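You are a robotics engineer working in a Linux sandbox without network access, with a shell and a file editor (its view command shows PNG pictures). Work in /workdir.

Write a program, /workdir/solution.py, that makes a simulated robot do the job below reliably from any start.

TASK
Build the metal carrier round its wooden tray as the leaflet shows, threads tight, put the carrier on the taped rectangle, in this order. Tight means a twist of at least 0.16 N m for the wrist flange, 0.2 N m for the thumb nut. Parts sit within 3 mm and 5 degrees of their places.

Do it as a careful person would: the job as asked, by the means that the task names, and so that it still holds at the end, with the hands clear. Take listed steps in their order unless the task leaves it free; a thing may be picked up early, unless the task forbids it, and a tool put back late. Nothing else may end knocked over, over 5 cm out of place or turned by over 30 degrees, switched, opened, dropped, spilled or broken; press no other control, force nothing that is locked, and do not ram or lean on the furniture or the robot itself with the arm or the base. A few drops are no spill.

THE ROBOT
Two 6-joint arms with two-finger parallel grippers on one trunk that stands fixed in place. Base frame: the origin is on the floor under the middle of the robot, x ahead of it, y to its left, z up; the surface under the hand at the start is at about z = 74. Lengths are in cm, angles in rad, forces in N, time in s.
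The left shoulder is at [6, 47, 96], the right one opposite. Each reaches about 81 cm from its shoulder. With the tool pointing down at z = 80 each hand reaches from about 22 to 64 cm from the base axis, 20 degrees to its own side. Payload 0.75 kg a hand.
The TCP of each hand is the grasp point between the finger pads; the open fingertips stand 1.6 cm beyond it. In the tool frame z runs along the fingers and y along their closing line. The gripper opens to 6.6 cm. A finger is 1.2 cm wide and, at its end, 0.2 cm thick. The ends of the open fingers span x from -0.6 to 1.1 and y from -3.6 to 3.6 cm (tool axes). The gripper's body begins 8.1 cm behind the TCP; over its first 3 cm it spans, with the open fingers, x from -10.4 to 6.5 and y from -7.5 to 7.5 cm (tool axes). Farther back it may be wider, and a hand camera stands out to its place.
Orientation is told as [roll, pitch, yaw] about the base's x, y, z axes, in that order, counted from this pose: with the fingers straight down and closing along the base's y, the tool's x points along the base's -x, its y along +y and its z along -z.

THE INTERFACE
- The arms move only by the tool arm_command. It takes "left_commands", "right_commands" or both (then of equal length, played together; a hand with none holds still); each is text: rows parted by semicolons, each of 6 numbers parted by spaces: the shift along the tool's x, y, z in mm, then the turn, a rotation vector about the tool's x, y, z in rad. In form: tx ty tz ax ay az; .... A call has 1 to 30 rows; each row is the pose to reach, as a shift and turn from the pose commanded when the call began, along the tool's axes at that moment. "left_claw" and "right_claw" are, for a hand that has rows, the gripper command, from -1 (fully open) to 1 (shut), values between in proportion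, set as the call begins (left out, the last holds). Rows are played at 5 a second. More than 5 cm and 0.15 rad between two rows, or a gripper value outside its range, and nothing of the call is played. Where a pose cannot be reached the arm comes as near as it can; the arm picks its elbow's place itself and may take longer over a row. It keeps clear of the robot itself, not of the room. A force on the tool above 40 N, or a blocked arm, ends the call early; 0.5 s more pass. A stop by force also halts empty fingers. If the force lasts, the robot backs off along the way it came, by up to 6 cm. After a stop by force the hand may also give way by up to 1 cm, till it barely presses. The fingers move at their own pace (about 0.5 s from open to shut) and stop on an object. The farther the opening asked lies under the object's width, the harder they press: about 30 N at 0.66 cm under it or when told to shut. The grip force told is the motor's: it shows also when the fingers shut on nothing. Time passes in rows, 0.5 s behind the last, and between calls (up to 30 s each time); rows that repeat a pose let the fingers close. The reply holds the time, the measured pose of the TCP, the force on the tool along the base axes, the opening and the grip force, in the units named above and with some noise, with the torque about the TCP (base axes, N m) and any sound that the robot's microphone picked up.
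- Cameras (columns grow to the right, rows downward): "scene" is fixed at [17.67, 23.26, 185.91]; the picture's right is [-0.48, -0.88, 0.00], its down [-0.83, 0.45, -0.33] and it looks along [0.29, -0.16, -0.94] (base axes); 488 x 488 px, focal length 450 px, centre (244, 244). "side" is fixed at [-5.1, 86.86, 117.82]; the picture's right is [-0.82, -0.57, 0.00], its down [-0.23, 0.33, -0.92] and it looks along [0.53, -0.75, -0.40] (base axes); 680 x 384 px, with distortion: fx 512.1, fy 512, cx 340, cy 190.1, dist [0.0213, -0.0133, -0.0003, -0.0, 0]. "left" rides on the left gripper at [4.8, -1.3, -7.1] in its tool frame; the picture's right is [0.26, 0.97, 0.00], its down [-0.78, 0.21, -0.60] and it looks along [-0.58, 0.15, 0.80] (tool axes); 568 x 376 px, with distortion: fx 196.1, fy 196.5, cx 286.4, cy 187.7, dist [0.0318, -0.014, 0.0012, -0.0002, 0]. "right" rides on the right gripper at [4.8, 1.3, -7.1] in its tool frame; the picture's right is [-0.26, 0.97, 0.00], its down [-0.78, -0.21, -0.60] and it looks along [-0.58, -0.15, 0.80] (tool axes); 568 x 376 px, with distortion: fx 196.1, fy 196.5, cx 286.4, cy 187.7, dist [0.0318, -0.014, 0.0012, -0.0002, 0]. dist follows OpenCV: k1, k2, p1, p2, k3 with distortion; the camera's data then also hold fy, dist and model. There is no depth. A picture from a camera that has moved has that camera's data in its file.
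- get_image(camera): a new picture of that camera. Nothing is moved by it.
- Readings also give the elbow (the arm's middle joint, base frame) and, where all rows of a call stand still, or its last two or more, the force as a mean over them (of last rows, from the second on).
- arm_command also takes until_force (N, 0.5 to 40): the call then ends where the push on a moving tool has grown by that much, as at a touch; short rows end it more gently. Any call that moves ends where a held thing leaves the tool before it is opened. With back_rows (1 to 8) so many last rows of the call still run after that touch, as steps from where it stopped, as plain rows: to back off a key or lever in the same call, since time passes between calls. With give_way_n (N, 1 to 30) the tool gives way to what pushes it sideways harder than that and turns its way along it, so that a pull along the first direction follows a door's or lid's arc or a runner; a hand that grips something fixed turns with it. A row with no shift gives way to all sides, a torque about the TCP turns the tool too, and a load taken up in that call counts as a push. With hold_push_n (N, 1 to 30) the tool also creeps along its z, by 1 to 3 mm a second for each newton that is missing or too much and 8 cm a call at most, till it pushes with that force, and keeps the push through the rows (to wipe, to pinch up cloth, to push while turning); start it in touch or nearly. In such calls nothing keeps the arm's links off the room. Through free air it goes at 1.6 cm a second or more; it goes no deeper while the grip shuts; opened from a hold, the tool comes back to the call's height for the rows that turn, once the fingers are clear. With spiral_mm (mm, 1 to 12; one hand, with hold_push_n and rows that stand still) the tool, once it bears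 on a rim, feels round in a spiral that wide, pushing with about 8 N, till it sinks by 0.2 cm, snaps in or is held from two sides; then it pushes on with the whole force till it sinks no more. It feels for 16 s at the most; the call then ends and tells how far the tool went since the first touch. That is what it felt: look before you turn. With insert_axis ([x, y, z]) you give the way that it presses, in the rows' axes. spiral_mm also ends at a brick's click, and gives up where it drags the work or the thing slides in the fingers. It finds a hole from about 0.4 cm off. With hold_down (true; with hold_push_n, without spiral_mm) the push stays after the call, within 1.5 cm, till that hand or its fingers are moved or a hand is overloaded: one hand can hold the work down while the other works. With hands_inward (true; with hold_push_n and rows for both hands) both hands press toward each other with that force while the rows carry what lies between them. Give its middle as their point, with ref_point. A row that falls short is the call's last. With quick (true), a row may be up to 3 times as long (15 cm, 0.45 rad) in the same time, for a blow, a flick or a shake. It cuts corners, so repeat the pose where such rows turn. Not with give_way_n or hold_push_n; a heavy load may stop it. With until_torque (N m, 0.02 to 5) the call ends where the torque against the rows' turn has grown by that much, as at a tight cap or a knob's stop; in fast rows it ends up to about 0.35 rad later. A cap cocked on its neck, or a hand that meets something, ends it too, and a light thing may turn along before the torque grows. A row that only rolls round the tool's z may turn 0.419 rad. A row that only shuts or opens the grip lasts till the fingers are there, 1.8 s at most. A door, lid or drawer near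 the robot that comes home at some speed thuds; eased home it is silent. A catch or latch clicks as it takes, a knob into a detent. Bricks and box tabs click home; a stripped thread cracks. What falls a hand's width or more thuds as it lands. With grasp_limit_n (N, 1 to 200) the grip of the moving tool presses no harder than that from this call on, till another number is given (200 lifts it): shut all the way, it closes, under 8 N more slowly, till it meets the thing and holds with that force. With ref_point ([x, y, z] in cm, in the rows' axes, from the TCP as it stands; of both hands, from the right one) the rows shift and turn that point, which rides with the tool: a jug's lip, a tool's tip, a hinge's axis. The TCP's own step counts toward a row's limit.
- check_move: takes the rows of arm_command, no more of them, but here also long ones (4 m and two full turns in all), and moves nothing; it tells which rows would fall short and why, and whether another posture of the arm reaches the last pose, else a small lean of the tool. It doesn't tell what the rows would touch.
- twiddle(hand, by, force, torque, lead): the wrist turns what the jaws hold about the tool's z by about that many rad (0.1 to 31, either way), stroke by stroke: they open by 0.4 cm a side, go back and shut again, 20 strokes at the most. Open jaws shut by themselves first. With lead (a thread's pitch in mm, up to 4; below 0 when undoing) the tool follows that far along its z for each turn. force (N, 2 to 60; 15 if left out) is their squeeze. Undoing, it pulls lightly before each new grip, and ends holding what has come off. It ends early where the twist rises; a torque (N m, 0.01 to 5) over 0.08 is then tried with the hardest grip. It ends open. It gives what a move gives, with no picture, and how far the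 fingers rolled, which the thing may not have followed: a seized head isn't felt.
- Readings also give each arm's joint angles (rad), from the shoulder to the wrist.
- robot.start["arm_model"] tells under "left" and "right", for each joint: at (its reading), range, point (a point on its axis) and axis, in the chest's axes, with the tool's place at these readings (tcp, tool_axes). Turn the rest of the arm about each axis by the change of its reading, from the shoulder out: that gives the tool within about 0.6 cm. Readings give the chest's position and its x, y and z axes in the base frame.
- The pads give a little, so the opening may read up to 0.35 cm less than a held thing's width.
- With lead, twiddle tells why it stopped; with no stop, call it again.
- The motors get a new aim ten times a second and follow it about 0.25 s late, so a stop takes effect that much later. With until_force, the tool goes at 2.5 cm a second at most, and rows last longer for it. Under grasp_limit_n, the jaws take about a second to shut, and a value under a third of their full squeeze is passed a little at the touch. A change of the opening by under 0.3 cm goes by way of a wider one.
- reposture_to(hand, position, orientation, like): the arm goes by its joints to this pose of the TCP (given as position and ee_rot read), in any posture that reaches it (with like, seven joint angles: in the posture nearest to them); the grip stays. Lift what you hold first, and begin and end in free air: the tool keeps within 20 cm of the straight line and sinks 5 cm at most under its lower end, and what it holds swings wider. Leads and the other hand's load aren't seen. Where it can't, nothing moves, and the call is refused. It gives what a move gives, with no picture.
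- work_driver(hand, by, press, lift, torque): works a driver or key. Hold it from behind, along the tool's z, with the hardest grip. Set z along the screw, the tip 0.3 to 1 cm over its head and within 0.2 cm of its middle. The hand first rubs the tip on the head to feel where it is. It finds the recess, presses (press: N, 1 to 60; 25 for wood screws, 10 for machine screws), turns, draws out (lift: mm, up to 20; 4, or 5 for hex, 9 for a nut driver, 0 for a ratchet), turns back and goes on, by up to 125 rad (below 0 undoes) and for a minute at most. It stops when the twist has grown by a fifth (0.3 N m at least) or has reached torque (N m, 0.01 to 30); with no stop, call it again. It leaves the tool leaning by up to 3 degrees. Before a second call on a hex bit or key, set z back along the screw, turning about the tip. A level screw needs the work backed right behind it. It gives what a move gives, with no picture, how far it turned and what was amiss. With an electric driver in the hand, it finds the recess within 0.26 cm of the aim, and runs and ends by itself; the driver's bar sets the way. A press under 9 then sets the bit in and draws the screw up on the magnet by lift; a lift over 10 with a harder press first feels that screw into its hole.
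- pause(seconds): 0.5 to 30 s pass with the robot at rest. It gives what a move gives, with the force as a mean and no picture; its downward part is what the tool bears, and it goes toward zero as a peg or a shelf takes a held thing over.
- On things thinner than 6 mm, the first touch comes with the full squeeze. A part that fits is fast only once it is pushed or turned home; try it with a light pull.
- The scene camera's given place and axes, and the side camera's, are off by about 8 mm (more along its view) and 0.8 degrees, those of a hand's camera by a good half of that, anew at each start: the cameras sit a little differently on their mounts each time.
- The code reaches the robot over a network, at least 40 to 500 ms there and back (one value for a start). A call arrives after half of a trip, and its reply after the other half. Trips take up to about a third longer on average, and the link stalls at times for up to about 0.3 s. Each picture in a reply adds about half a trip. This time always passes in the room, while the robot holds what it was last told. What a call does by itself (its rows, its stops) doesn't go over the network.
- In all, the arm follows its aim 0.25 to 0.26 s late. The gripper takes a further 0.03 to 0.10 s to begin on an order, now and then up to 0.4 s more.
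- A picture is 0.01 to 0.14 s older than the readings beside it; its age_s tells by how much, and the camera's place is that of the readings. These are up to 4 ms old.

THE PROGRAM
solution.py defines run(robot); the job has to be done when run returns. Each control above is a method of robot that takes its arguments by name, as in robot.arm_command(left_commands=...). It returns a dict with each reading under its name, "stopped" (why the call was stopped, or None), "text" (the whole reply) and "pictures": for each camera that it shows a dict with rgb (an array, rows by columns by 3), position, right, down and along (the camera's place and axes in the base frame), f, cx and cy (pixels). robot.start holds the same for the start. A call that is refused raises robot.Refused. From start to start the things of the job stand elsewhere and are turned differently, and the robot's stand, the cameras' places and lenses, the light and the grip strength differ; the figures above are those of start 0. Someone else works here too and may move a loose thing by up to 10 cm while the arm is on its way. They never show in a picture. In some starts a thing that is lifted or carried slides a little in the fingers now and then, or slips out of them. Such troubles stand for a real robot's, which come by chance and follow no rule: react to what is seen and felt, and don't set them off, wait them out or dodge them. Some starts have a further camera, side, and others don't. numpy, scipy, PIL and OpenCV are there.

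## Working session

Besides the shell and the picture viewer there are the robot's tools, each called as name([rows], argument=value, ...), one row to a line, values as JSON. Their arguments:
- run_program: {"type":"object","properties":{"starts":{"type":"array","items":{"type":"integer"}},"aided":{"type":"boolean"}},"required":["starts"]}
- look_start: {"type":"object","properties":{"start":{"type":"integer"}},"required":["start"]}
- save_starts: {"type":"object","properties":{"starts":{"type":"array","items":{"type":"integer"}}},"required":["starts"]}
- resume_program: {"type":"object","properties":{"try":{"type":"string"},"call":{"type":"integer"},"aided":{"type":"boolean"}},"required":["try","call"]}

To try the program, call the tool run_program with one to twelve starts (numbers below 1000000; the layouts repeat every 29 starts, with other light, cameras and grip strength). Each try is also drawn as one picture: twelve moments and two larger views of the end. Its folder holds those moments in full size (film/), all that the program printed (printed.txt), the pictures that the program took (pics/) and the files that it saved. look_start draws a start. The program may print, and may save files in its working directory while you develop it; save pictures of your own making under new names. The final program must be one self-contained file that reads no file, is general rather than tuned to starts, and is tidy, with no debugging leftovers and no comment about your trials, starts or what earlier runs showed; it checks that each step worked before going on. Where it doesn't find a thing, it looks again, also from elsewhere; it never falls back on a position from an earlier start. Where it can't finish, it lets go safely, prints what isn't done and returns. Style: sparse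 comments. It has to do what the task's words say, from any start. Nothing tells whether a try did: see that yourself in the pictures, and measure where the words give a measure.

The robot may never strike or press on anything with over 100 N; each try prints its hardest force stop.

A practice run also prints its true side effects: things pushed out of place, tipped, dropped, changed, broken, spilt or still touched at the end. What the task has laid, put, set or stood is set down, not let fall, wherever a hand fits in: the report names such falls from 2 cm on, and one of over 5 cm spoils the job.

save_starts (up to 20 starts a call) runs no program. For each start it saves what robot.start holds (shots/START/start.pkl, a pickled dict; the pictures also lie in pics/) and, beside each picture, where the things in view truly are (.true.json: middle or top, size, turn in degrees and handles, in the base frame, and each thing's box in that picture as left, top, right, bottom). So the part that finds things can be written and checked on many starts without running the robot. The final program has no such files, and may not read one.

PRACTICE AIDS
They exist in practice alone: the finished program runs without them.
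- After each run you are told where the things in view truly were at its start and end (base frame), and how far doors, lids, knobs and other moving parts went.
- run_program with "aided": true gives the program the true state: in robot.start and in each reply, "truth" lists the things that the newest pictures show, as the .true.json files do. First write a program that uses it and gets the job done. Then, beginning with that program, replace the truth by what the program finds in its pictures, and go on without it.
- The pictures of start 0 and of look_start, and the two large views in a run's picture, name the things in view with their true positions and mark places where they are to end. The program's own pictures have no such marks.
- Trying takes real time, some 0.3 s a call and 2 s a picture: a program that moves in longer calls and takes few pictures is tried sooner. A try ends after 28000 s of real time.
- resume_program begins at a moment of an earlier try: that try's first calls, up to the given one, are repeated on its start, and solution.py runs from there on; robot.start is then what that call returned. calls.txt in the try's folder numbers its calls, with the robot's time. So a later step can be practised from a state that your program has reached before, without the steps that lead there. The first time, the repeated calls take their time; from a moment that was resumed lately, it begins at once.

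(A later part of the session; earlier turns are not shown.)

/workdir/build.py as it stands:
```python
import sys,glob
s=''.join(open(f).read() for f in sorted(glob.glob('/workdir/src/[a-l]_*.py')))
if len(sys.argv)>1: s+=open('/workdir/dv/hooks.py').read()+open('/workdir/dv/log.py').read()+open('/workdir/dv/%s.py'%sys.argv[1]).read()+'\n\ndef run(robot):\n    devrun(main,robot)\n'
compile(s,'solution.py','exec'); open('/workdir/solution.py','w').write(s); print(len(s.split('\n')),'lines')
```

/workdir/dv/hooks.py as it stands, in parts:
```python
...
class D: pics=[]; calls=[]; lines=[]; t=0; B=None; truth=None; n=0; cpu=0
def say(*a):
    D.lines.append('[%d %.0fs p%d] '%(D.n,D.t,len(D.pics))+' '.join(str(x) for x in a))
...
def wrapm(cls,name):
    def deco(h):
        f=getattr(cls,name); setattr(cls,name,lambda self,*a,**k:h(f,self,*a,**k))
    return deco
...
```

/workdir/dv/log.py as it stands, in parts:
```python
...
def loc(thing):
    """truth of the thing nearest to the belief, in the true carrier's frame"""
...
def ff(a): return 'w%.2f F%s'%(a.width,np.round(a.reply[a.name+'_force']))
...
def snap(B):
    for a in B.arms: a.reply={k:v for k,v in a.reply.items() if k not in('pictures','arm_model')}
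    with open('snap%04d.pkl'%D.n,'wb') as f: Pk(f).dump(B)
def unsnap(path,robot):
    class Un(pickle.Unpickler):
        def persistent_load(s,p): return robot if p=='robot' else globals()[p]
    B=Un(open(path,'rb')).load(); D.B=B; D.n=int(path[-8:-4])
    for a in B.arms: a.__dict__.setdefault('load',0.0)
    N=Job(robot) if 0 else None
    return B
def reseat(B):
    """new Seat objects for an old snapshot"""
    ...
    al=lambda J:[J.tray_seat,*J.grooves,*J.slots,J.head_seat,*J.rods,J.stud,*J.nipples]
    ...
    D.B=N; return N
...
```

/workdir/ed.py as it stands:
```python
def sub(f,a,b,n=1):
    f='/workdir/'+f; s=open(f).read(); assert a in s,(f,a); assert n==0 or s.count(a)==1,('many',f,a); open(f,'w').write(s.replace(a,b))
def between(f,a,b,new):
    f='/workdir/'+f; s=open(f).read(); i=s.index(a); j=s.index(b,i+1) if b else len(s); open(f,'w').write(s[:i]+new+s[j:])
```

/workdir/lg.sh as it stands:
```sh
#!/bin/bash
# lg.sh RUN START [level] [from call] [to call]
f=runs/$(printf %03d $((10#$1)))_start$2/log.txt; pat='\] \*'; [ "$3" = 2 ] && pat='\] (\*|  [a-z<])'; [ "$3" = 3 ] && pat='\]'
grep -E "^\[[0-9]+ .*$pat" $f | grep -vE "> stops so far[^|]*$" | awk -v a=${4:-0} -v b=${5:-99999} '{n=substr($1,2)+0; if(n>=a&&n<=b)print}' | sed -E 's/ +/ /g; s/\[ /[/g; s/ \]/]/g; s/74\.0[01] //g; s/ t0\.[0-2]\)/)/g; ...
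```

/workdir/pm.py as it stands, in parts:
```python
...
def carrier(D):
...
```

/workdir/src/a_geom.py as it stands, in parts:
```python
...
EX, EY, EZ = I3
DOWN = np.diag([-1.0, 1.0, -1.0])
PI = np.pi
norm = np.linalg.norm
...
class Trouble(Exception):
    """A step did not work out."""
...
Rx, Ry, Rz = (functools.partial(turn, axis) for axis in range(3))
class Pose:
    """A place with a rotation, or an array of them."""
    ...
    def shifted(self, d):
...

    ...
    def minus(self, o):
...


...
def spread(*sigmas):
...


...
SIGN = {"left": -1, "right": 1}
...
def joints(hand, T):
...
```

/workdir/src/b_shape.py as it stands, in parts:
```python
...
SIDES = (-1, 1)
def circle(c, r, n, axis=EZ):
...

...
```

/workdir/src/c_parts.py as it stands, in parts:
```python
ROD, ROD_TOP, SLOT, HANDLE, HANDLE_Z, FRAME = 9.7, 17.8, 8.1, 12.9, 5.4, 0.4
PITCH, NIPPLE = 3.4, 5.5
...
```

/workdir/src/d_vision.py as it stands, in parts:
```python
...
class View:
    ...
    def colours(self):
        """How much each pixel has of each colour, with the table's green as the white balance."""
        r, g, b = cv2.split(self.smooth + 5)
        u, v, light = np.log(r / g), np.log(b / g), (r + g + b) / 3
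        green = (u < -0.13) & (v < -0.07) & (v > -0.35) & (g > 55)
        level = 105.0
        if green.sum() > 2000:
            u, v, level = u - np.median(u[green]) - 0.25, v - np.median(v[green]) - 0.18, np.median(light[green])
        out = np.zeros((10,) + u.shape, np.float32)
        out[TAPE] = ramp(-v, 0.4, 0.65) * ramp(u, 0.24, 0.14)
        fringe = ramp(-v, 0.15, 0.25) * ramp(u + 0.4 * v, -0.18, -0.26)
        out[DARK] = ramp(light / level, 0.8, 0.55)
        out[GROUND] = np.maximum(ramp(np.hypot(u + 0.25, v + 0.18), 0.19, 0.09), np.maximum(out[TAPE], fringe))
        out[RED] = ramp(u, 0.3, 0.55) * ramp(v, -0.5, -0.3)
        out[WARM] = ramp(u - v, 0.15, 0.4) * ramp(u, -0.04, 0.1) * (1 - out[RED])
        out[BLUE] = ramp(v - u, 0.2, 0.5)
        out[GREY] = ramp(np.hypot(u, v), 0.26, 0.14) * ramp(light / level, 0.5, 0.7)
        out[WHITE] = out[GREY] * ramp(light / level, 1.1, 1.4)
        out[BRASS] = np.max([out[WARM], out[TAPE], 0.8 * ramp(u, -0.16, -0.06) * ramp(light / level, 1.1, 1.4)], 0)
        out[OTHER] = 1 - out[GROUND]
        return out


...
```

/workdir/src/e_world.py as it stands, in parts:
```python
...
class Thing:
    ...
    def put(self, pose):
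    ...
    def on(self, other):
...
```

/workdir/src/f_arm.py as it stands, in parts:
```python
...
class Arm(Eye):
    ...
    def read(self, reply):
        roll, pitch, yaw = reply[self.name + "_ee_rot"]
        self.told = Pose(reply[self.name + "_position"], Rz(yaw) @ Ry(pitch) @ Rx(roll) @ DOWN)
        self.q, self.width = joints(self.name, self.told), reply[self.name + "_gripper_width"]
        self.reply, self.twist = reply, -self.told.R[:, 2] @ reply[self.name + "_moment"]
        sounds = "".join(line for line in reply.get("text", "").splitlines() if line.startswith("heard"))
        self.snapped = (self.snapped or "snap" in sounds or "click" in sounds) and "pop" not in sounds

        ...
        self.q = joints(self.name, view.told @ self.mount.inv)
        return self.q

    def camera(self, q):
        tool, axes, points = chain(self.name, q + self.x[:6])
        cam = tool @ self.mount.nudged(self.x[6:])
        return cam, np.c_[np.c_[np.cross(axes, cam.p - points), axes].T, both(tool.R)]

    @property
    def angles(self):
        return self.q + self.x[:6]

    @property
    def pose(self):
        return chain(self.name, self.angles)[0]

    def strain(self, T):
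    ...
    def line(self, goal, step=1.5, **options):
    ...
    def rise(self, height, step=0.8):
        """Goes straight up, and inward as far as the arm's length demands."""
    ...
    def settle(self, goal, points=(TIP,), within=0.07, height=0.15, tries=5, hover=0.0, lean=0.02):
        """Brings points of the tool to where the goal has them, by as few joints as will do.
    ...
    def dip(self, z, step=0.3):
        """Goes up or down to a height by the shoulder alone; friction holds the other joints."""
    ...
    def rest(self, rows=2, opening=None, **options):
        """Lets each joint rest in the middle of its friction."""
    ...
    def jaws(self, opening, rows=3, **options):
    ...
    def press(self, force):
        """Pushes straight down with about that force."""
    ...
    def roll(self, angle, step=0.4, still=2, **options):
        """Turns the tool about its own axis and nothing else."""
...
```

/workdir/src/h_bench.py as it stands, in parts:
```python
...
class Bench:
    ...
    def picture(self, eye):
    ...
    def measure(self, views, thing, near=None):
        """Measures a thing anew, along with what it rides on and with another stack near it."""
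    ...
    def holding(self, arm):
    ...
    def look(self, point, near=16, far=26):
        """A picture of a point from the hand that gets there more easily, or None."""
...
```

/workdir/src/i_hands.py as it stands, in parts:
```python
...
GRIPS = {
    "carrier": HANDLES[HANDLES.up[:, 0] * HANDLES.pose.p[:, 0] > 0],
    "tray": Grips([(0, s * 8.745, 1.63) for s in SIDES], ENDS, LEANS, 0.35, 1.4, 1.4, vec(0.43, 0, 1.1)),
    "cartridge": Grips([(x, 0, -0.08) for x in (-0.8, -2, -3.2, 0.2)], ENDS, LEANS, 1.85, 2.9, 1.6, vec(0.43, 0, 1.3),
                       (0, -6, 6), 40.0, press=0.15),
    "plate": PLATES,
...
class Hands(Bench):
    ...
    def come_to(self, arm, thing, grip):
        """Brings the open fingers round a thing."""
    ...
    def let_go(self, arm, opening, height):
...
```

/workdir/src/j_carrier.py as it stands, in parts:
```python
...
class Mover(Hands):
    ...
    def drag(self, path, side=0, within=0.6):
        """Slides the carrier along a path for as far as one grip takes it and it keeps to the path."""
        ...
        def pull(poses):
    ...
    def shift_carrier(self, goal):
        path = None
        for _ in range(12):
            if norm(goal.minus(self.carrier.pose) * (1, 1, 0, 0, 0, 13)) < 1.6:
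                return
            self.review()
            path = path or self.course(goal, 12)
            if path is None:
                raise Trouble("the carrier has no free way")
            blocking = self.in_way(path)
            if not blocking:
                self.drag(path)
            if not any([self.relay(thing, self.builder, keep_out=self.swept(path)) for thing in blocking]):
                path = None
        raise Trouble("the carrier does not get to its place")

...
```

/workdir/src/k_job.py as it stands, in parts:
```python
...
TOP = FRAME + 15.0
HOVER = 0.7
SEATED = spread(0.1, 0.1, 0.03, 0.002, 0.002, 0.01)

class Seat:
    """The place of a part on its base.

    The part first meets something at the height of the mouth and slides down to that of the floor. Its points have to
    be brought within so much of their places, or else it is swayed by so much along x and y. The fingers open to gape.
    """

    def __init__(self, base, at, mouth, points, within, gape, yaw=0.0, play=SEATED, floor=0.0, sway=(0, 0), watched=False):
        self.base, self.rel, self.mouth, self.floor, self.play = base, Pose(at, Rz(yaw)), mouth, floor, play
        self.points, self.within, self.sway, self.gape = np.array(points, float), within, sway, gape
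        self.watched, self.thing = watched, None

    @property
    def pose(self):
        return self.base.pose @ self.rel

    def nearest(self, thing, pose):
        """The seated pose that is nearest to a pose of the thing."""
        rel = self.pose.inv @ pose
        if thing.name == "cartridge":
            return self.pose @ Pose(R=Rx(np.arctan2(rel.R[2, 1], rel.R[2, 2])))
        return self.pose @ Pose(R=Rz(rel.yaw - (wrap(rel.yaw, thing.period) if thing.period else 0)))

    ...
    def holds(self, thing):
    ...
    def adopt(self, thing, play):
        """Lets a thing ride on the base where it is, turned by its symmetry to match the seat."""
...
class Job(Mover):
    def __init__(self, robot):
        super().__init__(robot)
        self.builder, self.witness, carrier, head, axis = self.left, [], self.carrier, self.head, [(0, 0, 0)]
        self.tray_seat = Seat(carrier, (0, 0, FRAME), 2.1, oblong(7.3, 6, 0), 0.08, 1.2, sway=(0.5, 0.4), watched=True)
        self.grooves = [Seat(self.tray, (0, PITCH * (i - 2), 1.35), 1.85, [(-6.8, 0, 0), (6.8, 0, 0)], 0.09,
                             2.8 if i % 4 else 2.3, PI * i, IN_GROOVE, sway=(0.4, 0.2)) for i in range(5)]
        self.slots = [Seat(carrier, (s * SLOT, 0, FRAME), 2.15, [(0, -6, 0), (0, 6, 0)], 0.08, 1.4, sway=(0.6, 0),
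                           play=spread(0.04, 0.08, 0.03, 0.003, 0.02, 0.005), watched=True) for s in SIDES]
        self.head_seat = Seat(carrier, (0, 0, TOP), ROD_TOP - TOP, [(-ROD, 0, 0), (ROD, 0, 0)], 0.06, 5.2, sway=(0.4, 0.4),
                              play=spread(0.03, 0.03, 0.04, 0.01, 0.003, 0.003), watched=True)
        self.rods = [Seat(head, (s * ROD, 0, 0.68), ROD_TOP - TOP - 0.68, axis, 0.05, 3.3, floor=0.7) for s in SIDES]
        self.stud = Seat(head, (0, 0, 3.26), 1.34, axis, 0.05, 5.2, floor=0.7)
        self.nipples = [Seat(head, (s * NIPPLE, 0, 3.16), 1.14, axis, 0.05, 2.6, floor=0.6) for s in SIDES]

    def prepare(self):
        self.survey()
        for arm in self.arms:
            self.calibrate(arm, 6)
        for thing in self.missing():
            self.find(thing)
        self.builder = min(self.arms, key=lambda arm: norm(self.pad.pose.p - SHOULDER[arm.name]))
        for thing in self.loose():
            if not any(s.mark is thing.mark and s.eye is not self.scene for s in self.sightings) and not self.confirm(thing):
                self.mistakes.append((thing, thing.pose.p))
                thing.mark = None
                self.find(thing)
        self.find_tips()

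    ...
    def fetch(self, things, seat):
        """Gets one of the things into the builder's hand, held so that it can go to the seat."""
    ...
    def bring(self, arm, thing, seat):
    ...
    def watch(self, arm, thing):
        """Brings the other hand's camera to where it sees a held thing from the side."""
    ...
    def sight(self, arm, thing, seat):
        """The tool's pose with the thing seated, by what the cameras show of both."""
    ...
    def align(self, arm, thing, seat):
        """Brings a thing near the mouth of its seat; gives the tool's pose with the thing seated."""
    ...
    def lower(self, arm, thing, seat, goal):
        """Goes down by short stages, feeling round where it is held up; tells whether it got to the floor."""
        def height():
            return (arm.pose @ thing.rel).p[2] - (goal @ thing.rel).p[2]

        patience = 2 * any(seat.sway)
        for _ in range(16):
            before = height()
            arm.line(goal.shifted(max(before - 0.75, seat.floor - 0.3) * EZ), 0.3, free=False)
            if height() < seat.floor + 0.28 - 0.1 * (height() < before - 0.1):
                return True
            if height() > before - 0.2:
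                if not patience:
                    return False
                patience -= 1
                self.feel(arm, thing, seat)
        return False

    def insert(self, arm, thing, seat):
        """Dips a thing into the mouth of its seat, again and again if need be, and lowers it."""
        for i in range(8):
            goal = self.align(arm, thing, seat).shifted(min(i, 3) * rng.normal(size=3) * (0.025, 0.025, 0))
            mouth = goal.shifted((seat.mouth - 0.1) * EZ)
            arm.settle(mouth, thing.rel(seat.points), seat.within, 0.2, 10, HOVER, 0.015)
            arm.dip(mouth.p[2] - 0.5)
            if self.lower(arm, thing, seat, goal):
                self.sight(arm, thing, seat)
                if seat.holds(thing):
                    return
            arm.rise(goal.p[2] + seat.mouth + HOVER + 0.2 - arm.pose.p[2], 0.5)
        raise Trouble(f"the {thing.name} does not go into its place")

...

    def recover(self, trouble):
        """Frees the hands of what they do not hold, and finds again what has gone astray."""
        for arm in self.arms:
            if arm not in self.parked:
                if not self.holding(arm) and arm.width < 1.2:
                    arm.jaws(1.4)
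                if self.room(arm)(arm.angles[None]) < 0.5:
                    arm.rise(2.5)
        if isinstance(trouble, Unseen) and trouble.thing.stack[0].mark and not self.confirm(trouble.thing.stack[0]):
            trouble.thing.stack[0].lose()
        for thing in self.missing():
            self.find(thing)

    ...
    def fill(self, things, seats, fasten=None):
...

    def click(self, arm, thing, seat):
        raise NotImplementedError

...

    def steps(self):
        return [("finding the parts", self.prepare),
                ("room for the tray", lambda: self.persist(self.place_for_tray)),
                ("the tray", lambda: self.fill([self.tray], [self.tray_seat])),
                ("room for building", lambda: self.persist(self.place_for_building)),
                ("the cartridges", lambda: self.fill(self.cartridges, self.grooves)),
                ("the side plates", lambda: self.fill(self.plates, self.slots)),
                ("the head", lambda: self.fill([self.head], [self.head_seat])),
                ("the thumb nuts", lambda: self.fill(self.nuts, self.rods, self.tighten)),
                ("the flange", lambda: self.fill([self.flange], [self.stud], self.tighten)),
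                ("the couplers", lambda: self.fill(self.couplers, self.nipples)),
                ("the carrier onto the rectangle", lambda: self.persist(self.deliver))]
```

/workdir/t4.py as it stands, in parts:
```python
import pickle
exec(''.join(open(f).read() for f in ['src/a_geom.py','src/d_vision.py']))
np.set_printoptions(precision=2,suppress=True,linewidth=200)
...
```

```bash
cd /workdir && python - <<'E'
from ed import *
sub('src/f_arm.py','''        sounds = "".join(line for line in reply.get("text", "").splitlines() if line.startswith("heard"))
''','''        sounds = reply.get("heard") or ""
''')
sub('src/d_vision.py','green = (u < -0.13) & (v < -0.07) & (v > -0.35) & (g > 55)','green = (u + v < -0.28) & (np.abs(u - v) < 0.36) & (g > 55)')
sub('src/j_carrier.py','''        for _ in range(12):
            if norm(goal.minus(self.carrier.pose) * (1, 1, 0, 0, 0, 13)) < 1.6:
                return
''','''        for _ in range(12):
            if norm(goal.minus(self.carrier.pose) * (1, 1, 0, 0, 0, 13)) < 1.6 + 0.5 * drags:
                return
''')
sub('src/j_carrier.py','''        path = None
        for _ in range(12):''','''        path, drags = None, 0
        for _ in range(12):''')
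sub('src/j_carrier.py','''                self.drag(path)
            if not any''','''                self.drag(path)
                drags += 1
            if not any''')
sub('src/k_job.py','''HOVER = 0.7
''','''HOVER, STROKE, LEAD = 0.7, 2.85, 0.1
SEARCH = np.r_[[(0, 0, 0)] * 2, circle((0, 0, 0), 0.11, 5)[[0, 2, 4, 1, 3]], circle((0, 0, 0), 0.2, 5)[[0, 2, 4, 1, 3]]]
''')
between('src/k_job.py','''    The part first meets''','    @property','''    The part first meets something at the height of the mouth and slides down to that of the floor. Its points have to
    be brought within so much of their places, or else it is swayed by so much along x and y. The fingers open to gape.
    A thread has to come to that twist.
    """

    def __init__(self, base, at, mouth, points, within, gape, yaw=0.0, play=SEATED, floor=0.0, sway=(0.25, 0.25),
                 watched=False, twist=0.0):
        self.base, self.rel, self.mouth, self.floor, self.play = base, Pose(at, Rz(yaw)), mouth, floor, play
        self.points, self.within, self.sway, self.gape = np.array(points, float), within, sway, gape
        self.watched, self.twist, self.thing = watched, twist, None

''')
between('src/k_job.py','        self.rods = [Seat','    def prepare','''        self.rods = [Seat(head, (s * ROD, 0, 0.68), ROD_TOP - TOP - 0.68, axis, 0.05, 3.3, floor=0.7, twist=0.2) for s in SIDES]
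        self.stud = Seat(head, (0, 0, 3.26), 1.34, axis, 0.05, 5.2, floor=0.55, twist=0.16)
        self.nipples = [Seat(head, (s * NIPPLE, 0, 3.16), 1.14, axis, 0.05, 2.6, floor=0.45) for s in SIDES]

''')
sub('src/k_job.py','''        patience = 2 * any(seat.sway)
''','''        patience = 2 if thing.period else 1
''')
sub('src/k_job.py','''            if height() < seat.floor + 0.28 - 0.1 * (height() < before - 0.1):''','''            if arm.snapped or height() < seat.floor + 0.28 - 0.1 * (height() < before - 0.1):''')
between('src/k_job.py','    def insert(self','    def recover','''    def click(self, arm):
        """Pushes a coupler on, harder each time, and tries it with a light pull."""
        for force in (5, 8, 11):
            if not arm.snapped:
                arm.press(force)
        arm.rest()
        if arm.snapped:
            arm.dip(arm.pose.p[2] + 0.3)
        return arm.snapped

    def insert(self, arm, thing, seat):
        """Dips a thing into the mouth of its seat, again and again round it if need be, and lowers it."""
        for offset in SEARCH:
            arm.snapped = False
            goal = self.align(arm, thing, seat).shifted(offset)
            mouth = goal.shifted((seat.mouth - 0.1) * EZ)
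            arm.settle(mouth, thing.rel(seat.points), seat.within, 0.2, 10, HOVER, 0.015)
            arm.dip(mouth.p[2] - 0.5)
            if self.lower(arm, thing, seat, goal):
                if seat in self.nipples:
                    if self.click(arm):
                        return thing.put(seat.nearest(thing, thing.pose))
                else:
                    self.sight(arm, thing, seat)
                    if seat.holds(thing):
                        return
            arm.rise(goal.p[2] + seat.mouth + HOVER + 0.2 - arm.pose.p[2], 0.5)
        raise Trouble(f"the {thing.name} does not go into its place")

    def inspect(self, thing, seat):
        """Makes sure that a thing that has been let go sits right, looking from elsewhere if it does not seem to."""
        views = [self.picture(eye) for eye in self.witness + [self.builder]]
        for more in (True, True, False):
            try:
                self.measure(views, thing)
                if seat.holds(thing):
                    return
            except Unseen:
                if not more:
                    raise
            if more:
                thing.rel = thing.home
                views = list(filter(None, [self.look(thing.pose.p + EZ, 14 + thing.radius, 22 + thing.radius)])) or views
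        raise Trouble(f"the {thing.name} does not sit right")

    def install(self, things, seat):
        """Takes one of the things to a seat, and sees that it is there."""
        arm, self.witness = self.builder, []
        if not self.holding(arm):
            self.fetch([t for t in things if t.on(self.carrier)] or things, seat)
        thing = self.holding(arm)
        self.bring(arm, thing, seat)
        if seat.watched:
            self.watch(arm, thing)
        self.insert(arm, thing, seat)
        if seat in self.slots:
            arm.settle(seat.nearest(thing, thing.pose) @ thing.rel.inv, within=0.08, height=0.5, lean=0.03)
        seat.adopt(thing, 4 * SEATED + seat.play + spread(0, 0, 0.3 * seat.floor, 0, 0, 0))
        self.let_go(arm, seat.gape, arm.grip.above + 1)
        self.inspect(thing, seat)
        thing.home, thing.play, seat.thing = seat.rel.shifted(seat.floor * bool(seat.twist) * EZ), seat.play, thing

    def wrench(self, arm, twist):
        """Turns on by small steps; tells whether the twist has been reached, with the wrist's friction to spare."""
        felt = [0.0]
        while arm.spun < STROKE and arm.width > 1.5 and (len(felt) < 5 or max(felt[-4:]) > 0.13):
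            arm.roll(0.05, 0.02, 4)
            felt.append(arm.twist)
            if min(felt[-2:]) > twist + 0.13 or len(felt) > 8 and twist + 0.07 < np.mean(felt[-4:]) < np.mean(felt[-8:-4]) + 0.01:
                return True
        return False

    def tighten(self, seat):
        """Screws a part down stroke by stroke, till its thread takes the twist."""
        arm, thing, grips, snug = self.builder, seat.thing, GRIPS[seat.thing.name][:], False
        grips.gape, thing.play = seat.gape, seat.play + spread(0, 0, 0.15, 0, 0, 0)
        grip = grips[np.argmin(np.abs(SIGN[arm.name] * (joints(arm.name, thing.pose @ grips.pose) - arm.x[:6])[:, 5] + STROKE - 0.15))]
        self.come_to(arm, thing, grip)
        for _ in range(16):
            arm.jaws(0, 4)
            start, height = arm.spun, thing.home.p[2] - seat.rel.p[2]
            if abs(arm.width - grip.width) < 0.3:
                if not snug:
                    snug = not arm.roll(STROKE - start, 0.4 if height > 0.3 else 0.2, until_torque=0.1) or arm.twist > 0.15
                if snug and self.wrench(arm, seat.twist):
                    break
                snug = arm.twist > 0.13 or arm.width < 1.5
            thing.rel = thing.home = thing.home.shifted(-min(height, LEAD * (arm.spun - start) / (2 * PI)) * EZ)
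            if abs(arm.width - grip.width) > 0.3:
                self.let_go(arm, seat.gape, grip.above + 1)
                self.come_to(arm, thing, grip)
                continue
            arm.jaws(seat.gape)
            arm.roll(-STROKE - arm.spun)
            with contextlib.suppress(Unseen):
                self.measure([self.picture(arm)], thing)
            arm.settle(Pose((thing.pose @ grip.pose).p, Rz(arm.pose.yaw + PI) @ DOWN), [grip.pad], 0.1, 0.15, 5, lean=0.02)
        else:
            self.let_go(arm, seat.gape, grip.above + 1)
            raise Trouble(f"the {thing.name} does not come tight")
        self.let_go(arm, seat.gape, grip.above + 1)
        self.witness, seat.floor = [], 0.05
        self.inspect(thing, seat)
        thing.rel, thing.home, thing.play = seat.rel, seat.rel, seat.play

''')
between('src/k_job.py','    def click(self, arm, thing, seat)','    def steps','')
E
cat > dv/e7.py <<'E'
def st(arm,tag):
    B=D.B; t=min([s.thing for s in B.rods+[B.stud] if s.thing],key=lambda t:norm(t.pose.p-arm.pose.p))
    say('  ',tag,'tw %.2f'%arm.twist,'spun %.2f'%arm.spun,ff(arm),'ff',arm.reply[arm.name+'_finger_force'],loc(t))
@wrapm(Arm,'roll')
def _(f,a,angle,*x,**k):
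    r=f(a,angle,*x,**k)
    if angle>0: st(a,'roll %.2f %s'%(angle,r))
    return r
@wrapm(Job,'wrench')
def _(f,B,arm,twist):
    r=f(B,arm,twist); say('* wrench',r)
    if r and D.over:
        for k in range(14):
            if arm.spun<2.9 and arm.width>1.5 and arm.twist<.8: arm.roll(.05,.02,4)
    return r
@wrapm(Job,'click')
def _(f,B,arm):
    t=B.holding(arm); r=f(B,arm); say('* click',r,ff(arm),loc(t)); return r
D.over=True
def rec(B,trouble,f=Job.recover):
    D.cpu+=1
    if D.cpu>3: say('* TROUBLE',trouble); raise RuntimeError('stop')
    f(B,trouble)
Job.recover=rec
def main(robot):
    B=reseat(unsnap('/workdir/runs/009_start33/snap0475.pkl',robot)); B.left.load=.3
    for a in B.arms: a.snapped=False
    try:
        B.fill(B.nuts,B.rods[:1],B.tighten); snap(B)
        B.fill([B.flange],[B.stud],B.tighten); snap(B)
        B.fill(B.couplers,B.nipples[:1])
    finally: snap(B)
E
python build.py e7
```

```text
2526 lines
```

resume_program(try="009_start33", call=475, aided=true)

```text
start 33: the program ran to its end; ended at 2097 s after 685 calls; force stops 0; side effects: fr air0 is still touched; picture: runs/012_start33/film.png
truly, at the start (base frame, cm): carrier middle [46.8, 5.0, 82.9], turned -90.0 degrees; short wooden tray middle [42.4, 30.8, 75.1], turned -81.0 degrees; inert cartridge middle [35.0, 49.1, 75.4], turned 10.0 degrees; inert cartridge middle [38.3, 49.6, 75.4], turned 10.0 degrees; inert cartridge middle [41.7, 50.0, 75.4], turned 10.0 degrees; inert cartridge middle [45.1, 50.5, 75.4], turned 10.0 degrees; inert cartridge middle [48.4, 51.0, 75.4], turned 10.0 degrees; pierced side plate middle [59.7, 43.3, 82.5], turned 12.0 degrees; pierced side plate middle [64.6, 44.4, 82.5], turned 12.0 degrees; air cylinder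 head middle [31.3, -5.1, 76.3], turned 89.0 degrees; thumb nut middle [60.6, 14.0, 74.7], turned -1.0 degrees; thumb nut middle [46.6, -21.5, 74.7], turned -11.0 degrees; wrist flange middle [65.9, 19.9, 75.8], turned 46.0 degrees; blue air coupler middle [60.3, 28.1, 75.4], turned 130.0 degrees; blue air coupler middle [62.1, -15.5, 75.4], turned -102.0 degrees; taped rectangle top [42.5, -28.5, 74.0], turned -90.0 degrees
truly, at the end (base frame, cm): carrier middle [43.7, 20.6, 82.9], turned -117.0 degrees; short wooden tray middle [44.4, 20.2, 75.5], turned 63.0 degrees; inert cartridge middle [50.4, 16.9, 75.7], turned 138.0 degrees; inert cartridge middle [38.3, 23.1, 75.7], turned -22.0 degrees; inert cartridge middle [41.5, 21.5, 75.7], turned 154.0 degrees; inert cartridge middle [47.5, 18.6, 75.7], turned 154.0 degrees; inert cartridge middle [44.4, 20.1, 75.7], turned 148.0 degrees; pierced side plate middle [47.9, 27.4, 81.9], turned -117.0 degrees; pierced side plate middle [40.6, 13.1, 81.9], turned 63.0 degrees; air cylinder head middle [41.3, 23.0, 92.2], turned -141.0 degrees; thumb nut middle [48.7, 28.9, 90.9], turned -26.0 degrees; thumb nut middle [46.6, -21.5, 74.7], turned -11.0 degrees; wrist flange middle [41.4, 23.1, 95.1], turned -95.0 degrees; blue air coupler middle [42.9, 27.9, 97.7], turned -34.0 degrees; blue air coupler middle [62.1, -15.5, 75.4], turned -102.0 degrees; taped rectangle top [42.5, -28.5, 74.0], turned -90.0 degrees
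B.fill(B.couplers,B.nipples[:1])
    ~~~~~~^^^^^^^^^^^^^^^^^^^^^^^^^^
  File "solution.py", line 2283, in fill
    self.persist(self.install, [t for t in things if all(s.thing is not t for s in seats)], seat)
    ~~~~~~~~~~~~^^^^^^^^^^^^^^^^^^^^^^^^^^^^^^^^^^^^^^^^^^^^^^^^^^^^^^^^^^^^^^^^^^^^^^^^^^^^^^^^^
  File "solution.py", line 2277, in persist
    self.recover(trouble)
    ~~~~~~~~~~~~^^^^^^^^^
  File "solution.py", line 2511, in rec
    if D.cpu>3: say('* TROUBLE',trouble); raise RuntimeError('stop')
                                          ^^^^^^^^^^^^^^^^^^^^^^^^^^
RuntimeError: stop

[1160 2097s p74] real 1711 cpu 30
```

```bash
cd /workdir && W=150 ./lg.sh 12 33 2 | grep -vE "sight|aligned|dipped|settle" | head -150
```

```text
[482 869s p2] lower True calls 1 [-0.05 0.05 0.69|0.2 0.1 -0.0] w2.49 F[11. -5. 1.] T[-9.69 -0.04 17.5] y-63 t0
[487 874s p4] * installed nut [0.09 -0.01 0.69|0.2 0.2 -0.0] T[-9.69 -0.04 17.5] y-63 t0
[537 989s p12] <arm_command> stopped in row 10 (left hand): the torque grew by the amount asked; the commanded pose is now the measured one
[559 1032s p12] * wrench False
[572 1053s p14] <arm_command> stopped in row 3 (left hand): the torque grew by the amount asked; the commanded pose is now the measured one
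[586 1080s p14] * wrench False
[597 1096s p15] <arm_command> stopped in row 3 (left hand): the torque grew by the amount asked; the commanded pose is now the measured one
[612 1125s p15] * wrench False
[626 1144s p16] <arm_command> stopped in row 3 (left hand): the torque grew by the amount asked; the commanded pose is now the measured one
[645 1181s p16] * wrench True
[649 1186s p17] * take left flange (66.16 19.52 y-0.1) lean35 skew0 cost1.4
[664 1210s p19] taken w4.02 F[7. -4. -7.] inhand [-0.09 -0.03 0.15] T[-2.06 24.57 6.6] y148 t1
[673 1228s p21] * set_down flange (53.50 36.50 y-90.0) -> (53.56 36.59 73.81 y-90.3)
[673 1228s p21] * take left flange (53.56 36.59 73.81 y-90.3) lean0 skew0 cost0.0
[680 1242s p23] taken w3.89 F[2. -0. -8.] inhand [0.04 -0.02 -0.06] T[-16.13 8.39 6.] y60 t0
[690 1263s p25] feel [0.05 0.17 1.72|0.9 -0.0 -0.0] -> [0.03 0.21 1.69|0.9 -0.0 -0.0] w3.90 F[8. -6. 16.]
[691 1265s p25] lower False calls 4 [0.03 0.23 1.68|1.0 -0.3 -0.0] w3.90 F[1. -0. 13.] T[-0.15 0.09 22.4] y-11 t2
[699 1280s p26] feel [0.07 0.10 1.68|0.9 -0.4 -0.0] -> [0.03 0.15 1.70|1.1 -0.0 -0.0] w3.89 F[-6. 5. 7.]
[700 1281s p26] lower False calls 4 [0.04 0.17 1.69|1.0 -0.4 -0.0] w3.89 F[1. -0. 14.] T[-0.04 0.01 22.4] y-11 t2
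[708 1296s p27] feel [0.12 0.06 1.68|0.8 -0.3 -0.0] -> [0.11 0.09 1.66|0.9 -0.3 -0.0] w3.89 F[-1. 1. 11.]
[709 1298s p27] lower False calls 4 [0.10 0.10 1.68|1.0 -0.2 -0.0] w3.89 F[-6. 4. 10.] T[-0.04 0.01 22.4] y-11 t1
[718 1314s p28] feel [0.02 0.22 1.67|0.9 -0.2 -0.0] -> [-0.04 0.24 1.71|1.0 -0.0 -0.0] w3.86 F[0. -1. 10.]
[719 1315s p28] lower False calls 4 [-0.03 0.27 1.70|0.8 -0.3 -0.0] w3.86 F[-2. 3. 12.] T[-0.07 0.2 22.4] y-11 t3
[729 1332s p29] feel [-0.07 -0.00 1.75|0.9 -0.2 -0.0] -> [-0.04 0.04 1.73|1.0 -0.3 -0.0] w3.85 F[-4. 2. 8.]
[730 1333s p29] lower False calls 4 [-0.04 0.05 1.73|1.0 -0.3 -0.0] w3.85 F[-4. 2. 12.] T[-0.13 -0.01 22.4] y-11 t1
[742 1352s p30] feel [0.14 0.16 1.67|1.0 -0.2 -0.0] -> [0.14 0.20 1.71|1.1 -0.3 -0.0] w3.85 F[-5. 4. 11.]
[743 1353s p30] lower False calls 4 [0.14 0.21 1.71|1.2 -0.2 -0.0] w3.86 F[-0. 2. 10.] T[0.14 0.14 22.4] y-11 t2
[751 1368s p31] feel [-0.04 0.25 1.70|0.7 -0.1 -0.0] -> [-0.07 0.30 1.72|0.8 -0.0 -0.0] w3.86 F[-9. 7. 6.]
[752 1369s p31] lower False calls 4 [-0.05 0.31 1.69|1.0 -0.1 -0.0] w3.86 F[3. -1. 17.] T[-0.07 0.2 22.4] y-11 t3
[760 1384s p32] feel [0.08 -0.14 1.77|0.7 -0.0 -0.0] -> [0.11 -0.06 1.79|0.9 -0.2 -0.0] w3.85 F[-6. 3. 8.]
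[761 1386s p32] lower False calls 4 [0.12 -0.04 1.75|1.0 -0.1 -0.0] w3.85 F[4. -2. 17.] T[0.1 -0.17 22.4] y-12 t1
[770 1401s p33] feel [0.07 0.24 1.72|0.8 -0.0 -0.0] -> [0.07 0.30 1.75|1.0 0.0 -0.0] w3.85 F[-6. 3. 9.]
[771 1403s p33] lower False calls 4 [0.08 0.33 1.74|0.9 -0.4 -0.0] w3.85 F[3. -2. 17.] T[0.12 0.24 22.4] y-12 t3
[780 1418s p34] feel [-0.13 0.07 1.76|0.7 -0.2 -0.0] -> [-0.12 0.10 1.79|0.9 0.1 -0.0] w3.83 F[-6. 2. 9.]
[781 1420s p34] lower False calls 4 [-0.11 0.13 1.77|0.9 -0.3 -0.0] w3.83 F[6. -3. 16.] T[-0.23 -0.03 22.4] y-11 t2
[793 1438s p35] feel [0.25 0.09 1.72|0.8 -0.3 -0.0] -> [0.25 0.14 1.75|1.0 -0.3 -0.0] w3.83 F[-3. 1. 9.]
[794 1440s p35] lower False calls 4 [0.27 0.16 1.74|1.0 -0.3 -0.0] w3.83 F[0. 0. 14.] T[0.26 0.06 22.4] y-11 t2
[802 1454s p36] feel [-0.11 0.26 1.74|0.9 -0.2 -0.0] -> [-0.13 0.34 1.73|1.1 0.1 -0.0] w3.83 F[-6. 4. 6.]
[803 1456s p36] lower False calls 4 [-0.12 0.37 1.69|1.1 -0.4 -0.0] w3.83 F[6. -4. 19.] T[-0.19 0.28 22.4] y-11 t3
[804 1457s p36] * TROUBLE the flange does not go into its place insert<install<persist
[814 1474s p38] feel [0.05 0.24 1.76|0.9 -0.2 -0.0] -> [0.05 0.29 1.79|1.0 -0.1 -0.0] w3.82 F[-4. 1. 9.]
[815 1475s p38] lower False calls 4 [0.06 0.30 1.74|0.9 -0.4 -0.0] w3.82 F[6. -4. 19.] T[0.12 0.24 22.4] y1 t3
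[823 1490s p39] feel [0.04 0.19 1.76|0.8 -0.2 -0.0] -> [0.08 0.24 1.77|1.0 -0.2 -0.0] w3.82 F[-1. 0. 9.]
[824 1491s p39] lower False calls 4 [0.09 0.25 1.74|1.0 -0.2 -0.0] w3.82 F[5. -5. 19.] T[0.14 0.14 22.4] y1 t2
[837 1511s p40] feel [0.13 -0.00 1.77|0.8 -0.2 -0.0] -> [0.21 0.02 1.77|0.8 -0.2 -0.0] w3.78 F[-4. 2. 11.]
[838 1512s p40] lower False calls 4 [0.21 0.03 1.77|0.8 -0.2 -0.0] w3.78 F[1. -3. 15.] T[0.18 -0.05 22.4] y1 t1
[848 1529s p41] feel [-0.00 0.24 1.43|1.2 -0.2 -0.0] -> [-0.05 0.31 1.14|1.2 -0.2 -0.0] w3.72 F[-1. 1. 7.]
[849 1531s p41] lower False calls 4 [-0.06 0.32 1.11|1.1 -0.2 -0.0] w3.72 F[-3. 3. 10.] T[-0.25 0.07 21.9] y1 t6
[858 1547s p42] feel [0.07 0.14 1.75|1.0 -0.3 -0.0] -> [-0.02 0.21 1.74|1.2 -0.2 -0.0] w3.69 F[0. 0. 11.]
[859 1548s p42] lower False calls 4 [-0.05 0.20 1.71|1.2 -0.2 -0.0] w3.69 F[10. -7. 18.] T[-0.15 0.09 22.3] y1 t4
[869 1565s p43] feel [0.12 0.10 1.77|0.9 -0.3 -0.0] -> [0.14 0.13 1.77|1.0 -0.5 -0.0] w3.69 F[-0. 0. 11.]
[870 1566s p43] lower False calls 4 [0.16 0.15 1.73|1.3 -0.2 -0.0] w3.69 F[6. -2. 18.] T[0.26 0.06 22.4] y1 t1
[878 1581s p44] feel [-0.08 0.16 1.73|0.9 -0.4 -0.0] -> [-0.08 0.25 1.70|1.0 -0.7 -0.0] w3.69 F[4. -2. 14.]
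[879 1583s p44] lower False calls 4 [-0.08 0.26 1.71|1.2 -0.5 -0.0] w3.69 F[-1. 1. 14.] T[-0.07 0.2 22.4] y1 t2
[887 1597s p45] feel [0.05 -0.07 1.76|0.9 -0.3 -0.0] -> [0.04 -0.04 1.76|1.0 -0.3 -0.0] w3.69 F[-2. 1. 10.]
[888 1599s p45] lower False calls 4 [0.05 -0.03 1.76|1.1 -0.3 -0.0] w3.69 F[-4. 2. 13.] T[0.08 -0.07 22.4] y2 t1
[897 1614s p46] feel [0.08 0.30 1.74|1.0 -0.4 -0.0] -> [0.13 0.36 1.71|1.2 -0.7 -0.0] w3.69 F[1. -1. 13.]
[898 1616s p46] lower False calls 4 [0.12 0.36 1.71|1.3 -0.4 -0.0] w3.69 F[-0. 1. 13.] T[0.1 0.34 22.4] y2 t1
[906 1631s p47] feel [-0.14 0.04 1.72|1.0 -0.6 -0.0] -> [-0.11 0.12 1.75|1.2 -0.7 -0.0] w3.69 F[-0. 1. 11.]
[907 1632s p47] lower False calls 4 [-0.11 0.12 1.74|1.3 -0.7 -0.0] w3.69 F[5. -2. 16.] T[-0.04 0.01 22.4] y2 t2
[916 1648s p48] feel [0.23 0.11 1.76|0.8 -0.5 -0.0] -> [0.25 0.14 1.74|0.9 -0.7 -0.0] w3.69 F[3. -1. 13.]
[917 1649s p48] lower False calls 4 [0.25 0.16 1.72|1.1 -0.4 -0.0] w3.69 F[-0. 1. 14.] T[0.36 0.08 22.4] y2 t1
[925 1664s p49] feel [-0.10 0.26 1.68|0.5 -0.2 -0.0] -> [-0.11 0.31 1.71|0.7 -0.4 -0.0] w3.69 F[3. -2. 16.]
[926 1666s p49] lower False calls 4 [-0.10 0.33 1.68|1.1 -0.3 -0.0] w3.69 F[-0. 1. 16.] T[-0.09 0.3 22.4] y3 t2
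[927 1667s p49] * TROUBLE the flange does not go into its place insert<install<persist
[937 1685s p51] feel [0.06 0.04 1.74|0.5 -0.3 0.0] -> [0.08 0.08 1.75|0.8 -0.3 0.0] w3.69 F[8. -6. 17.]
[938 1686s p51] lower False calls 4 [0.11 0.11 1.72|1.0 -0.6 0.0] w3.69 F[2. -2. 18.] T[0.04 0.12 22.4] y45 t0
[950 1705s p52] feel [0.05 0.12 1.71|0.7 -0.5 0.0] -> [0.07 0.14 1.74|0.8 -0.7 0.0] w3.69 F[-0. 0. 10.]
[951 1706s p52] lower False calls 4 [0.04 0.16 1.75|0.9 -0.5 0.0] w3.69 F[4. -2. 16.] T[-0.07 0.2 22.4] y46 t0
[963 1725s p53] feel [0.04 -0.03 1.72|0.9 -0.3 0.0] -> [0.07 -0.04 1.69|0.9 -0.6 0.0] w3.69 F[6. -5. 17.]
[964 1726s p53] lower False calls 4 [0.07 -0.05 1.69|1.1 -0.4 0.0] w3.69 F[-2. 2. 10.] T[-0.04 0.01 22.4] y45 t1
[972 1741s p54] feel [0.06 0.19 1.70|0.8 -0.2 0.0] -> [0.14 0.07 1.63|0.7 -0.1 0.0] w3.67 F[-2. 0. 10.]
[973 1743s p54] lower False calls 4 [0.24 0.16 1.51|1.0 -0.4 0.0] w3.66 F[-2. -0. 12.] T[0.14 0.14 22.3] y46 t8
[986 1759s p55] lower True calls 4 [-0.28 0.06 0.52|0.7 -0.0 0.0] w3.54 F[4. 1. 14.] T[-0.45 0.03 21.7] y46 t4
[993 1766s p58] * installed flange [-0.18 0.07 0.71|0.8 -3.0 0.0] T[-0.45 0.03 21.7] y46 t5
[1035 1850s p64] <arm_command> stopped in row 4 (left hand): the torque grew by the amount asked; the commanded pose is now the measured one
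[1047 1873s p64] * wrench False
[1073 1928s p68] <arm_command> stopped in row 20 (left hand): the torque grew by the amount asked; the commanded pose is now the measured one
[1100 1981s p68] * wrench False
[1112 2006s p69] <arm_command> stopped in row 10 (left hand): the torque grew by the amount asked; the commanded pose is now the measured one
[1120 2022s p69] * wrench True
[1138 2054s p70] * take left coupler (60.60 27.75 y-0.0) lean0 skew0 cost3.5
[1146 2069s p71] * TROUBLE the fingers do not get round the coupler come_to<grasp<take<fetch<install<persist
[1146 2069s p71] * take left coupler (60.62 27.74 73.98 y-0.1) lean0 skew0 cost3.8
[1158 2090s p73] taken w1.49 F[0. 1. -8.] inhand [-0.19 -0.01 0.31] T[-14.27 11. 5.7] y-113 t1
[1160 2097s p74] * TROUBLE the head is not where it should be
```

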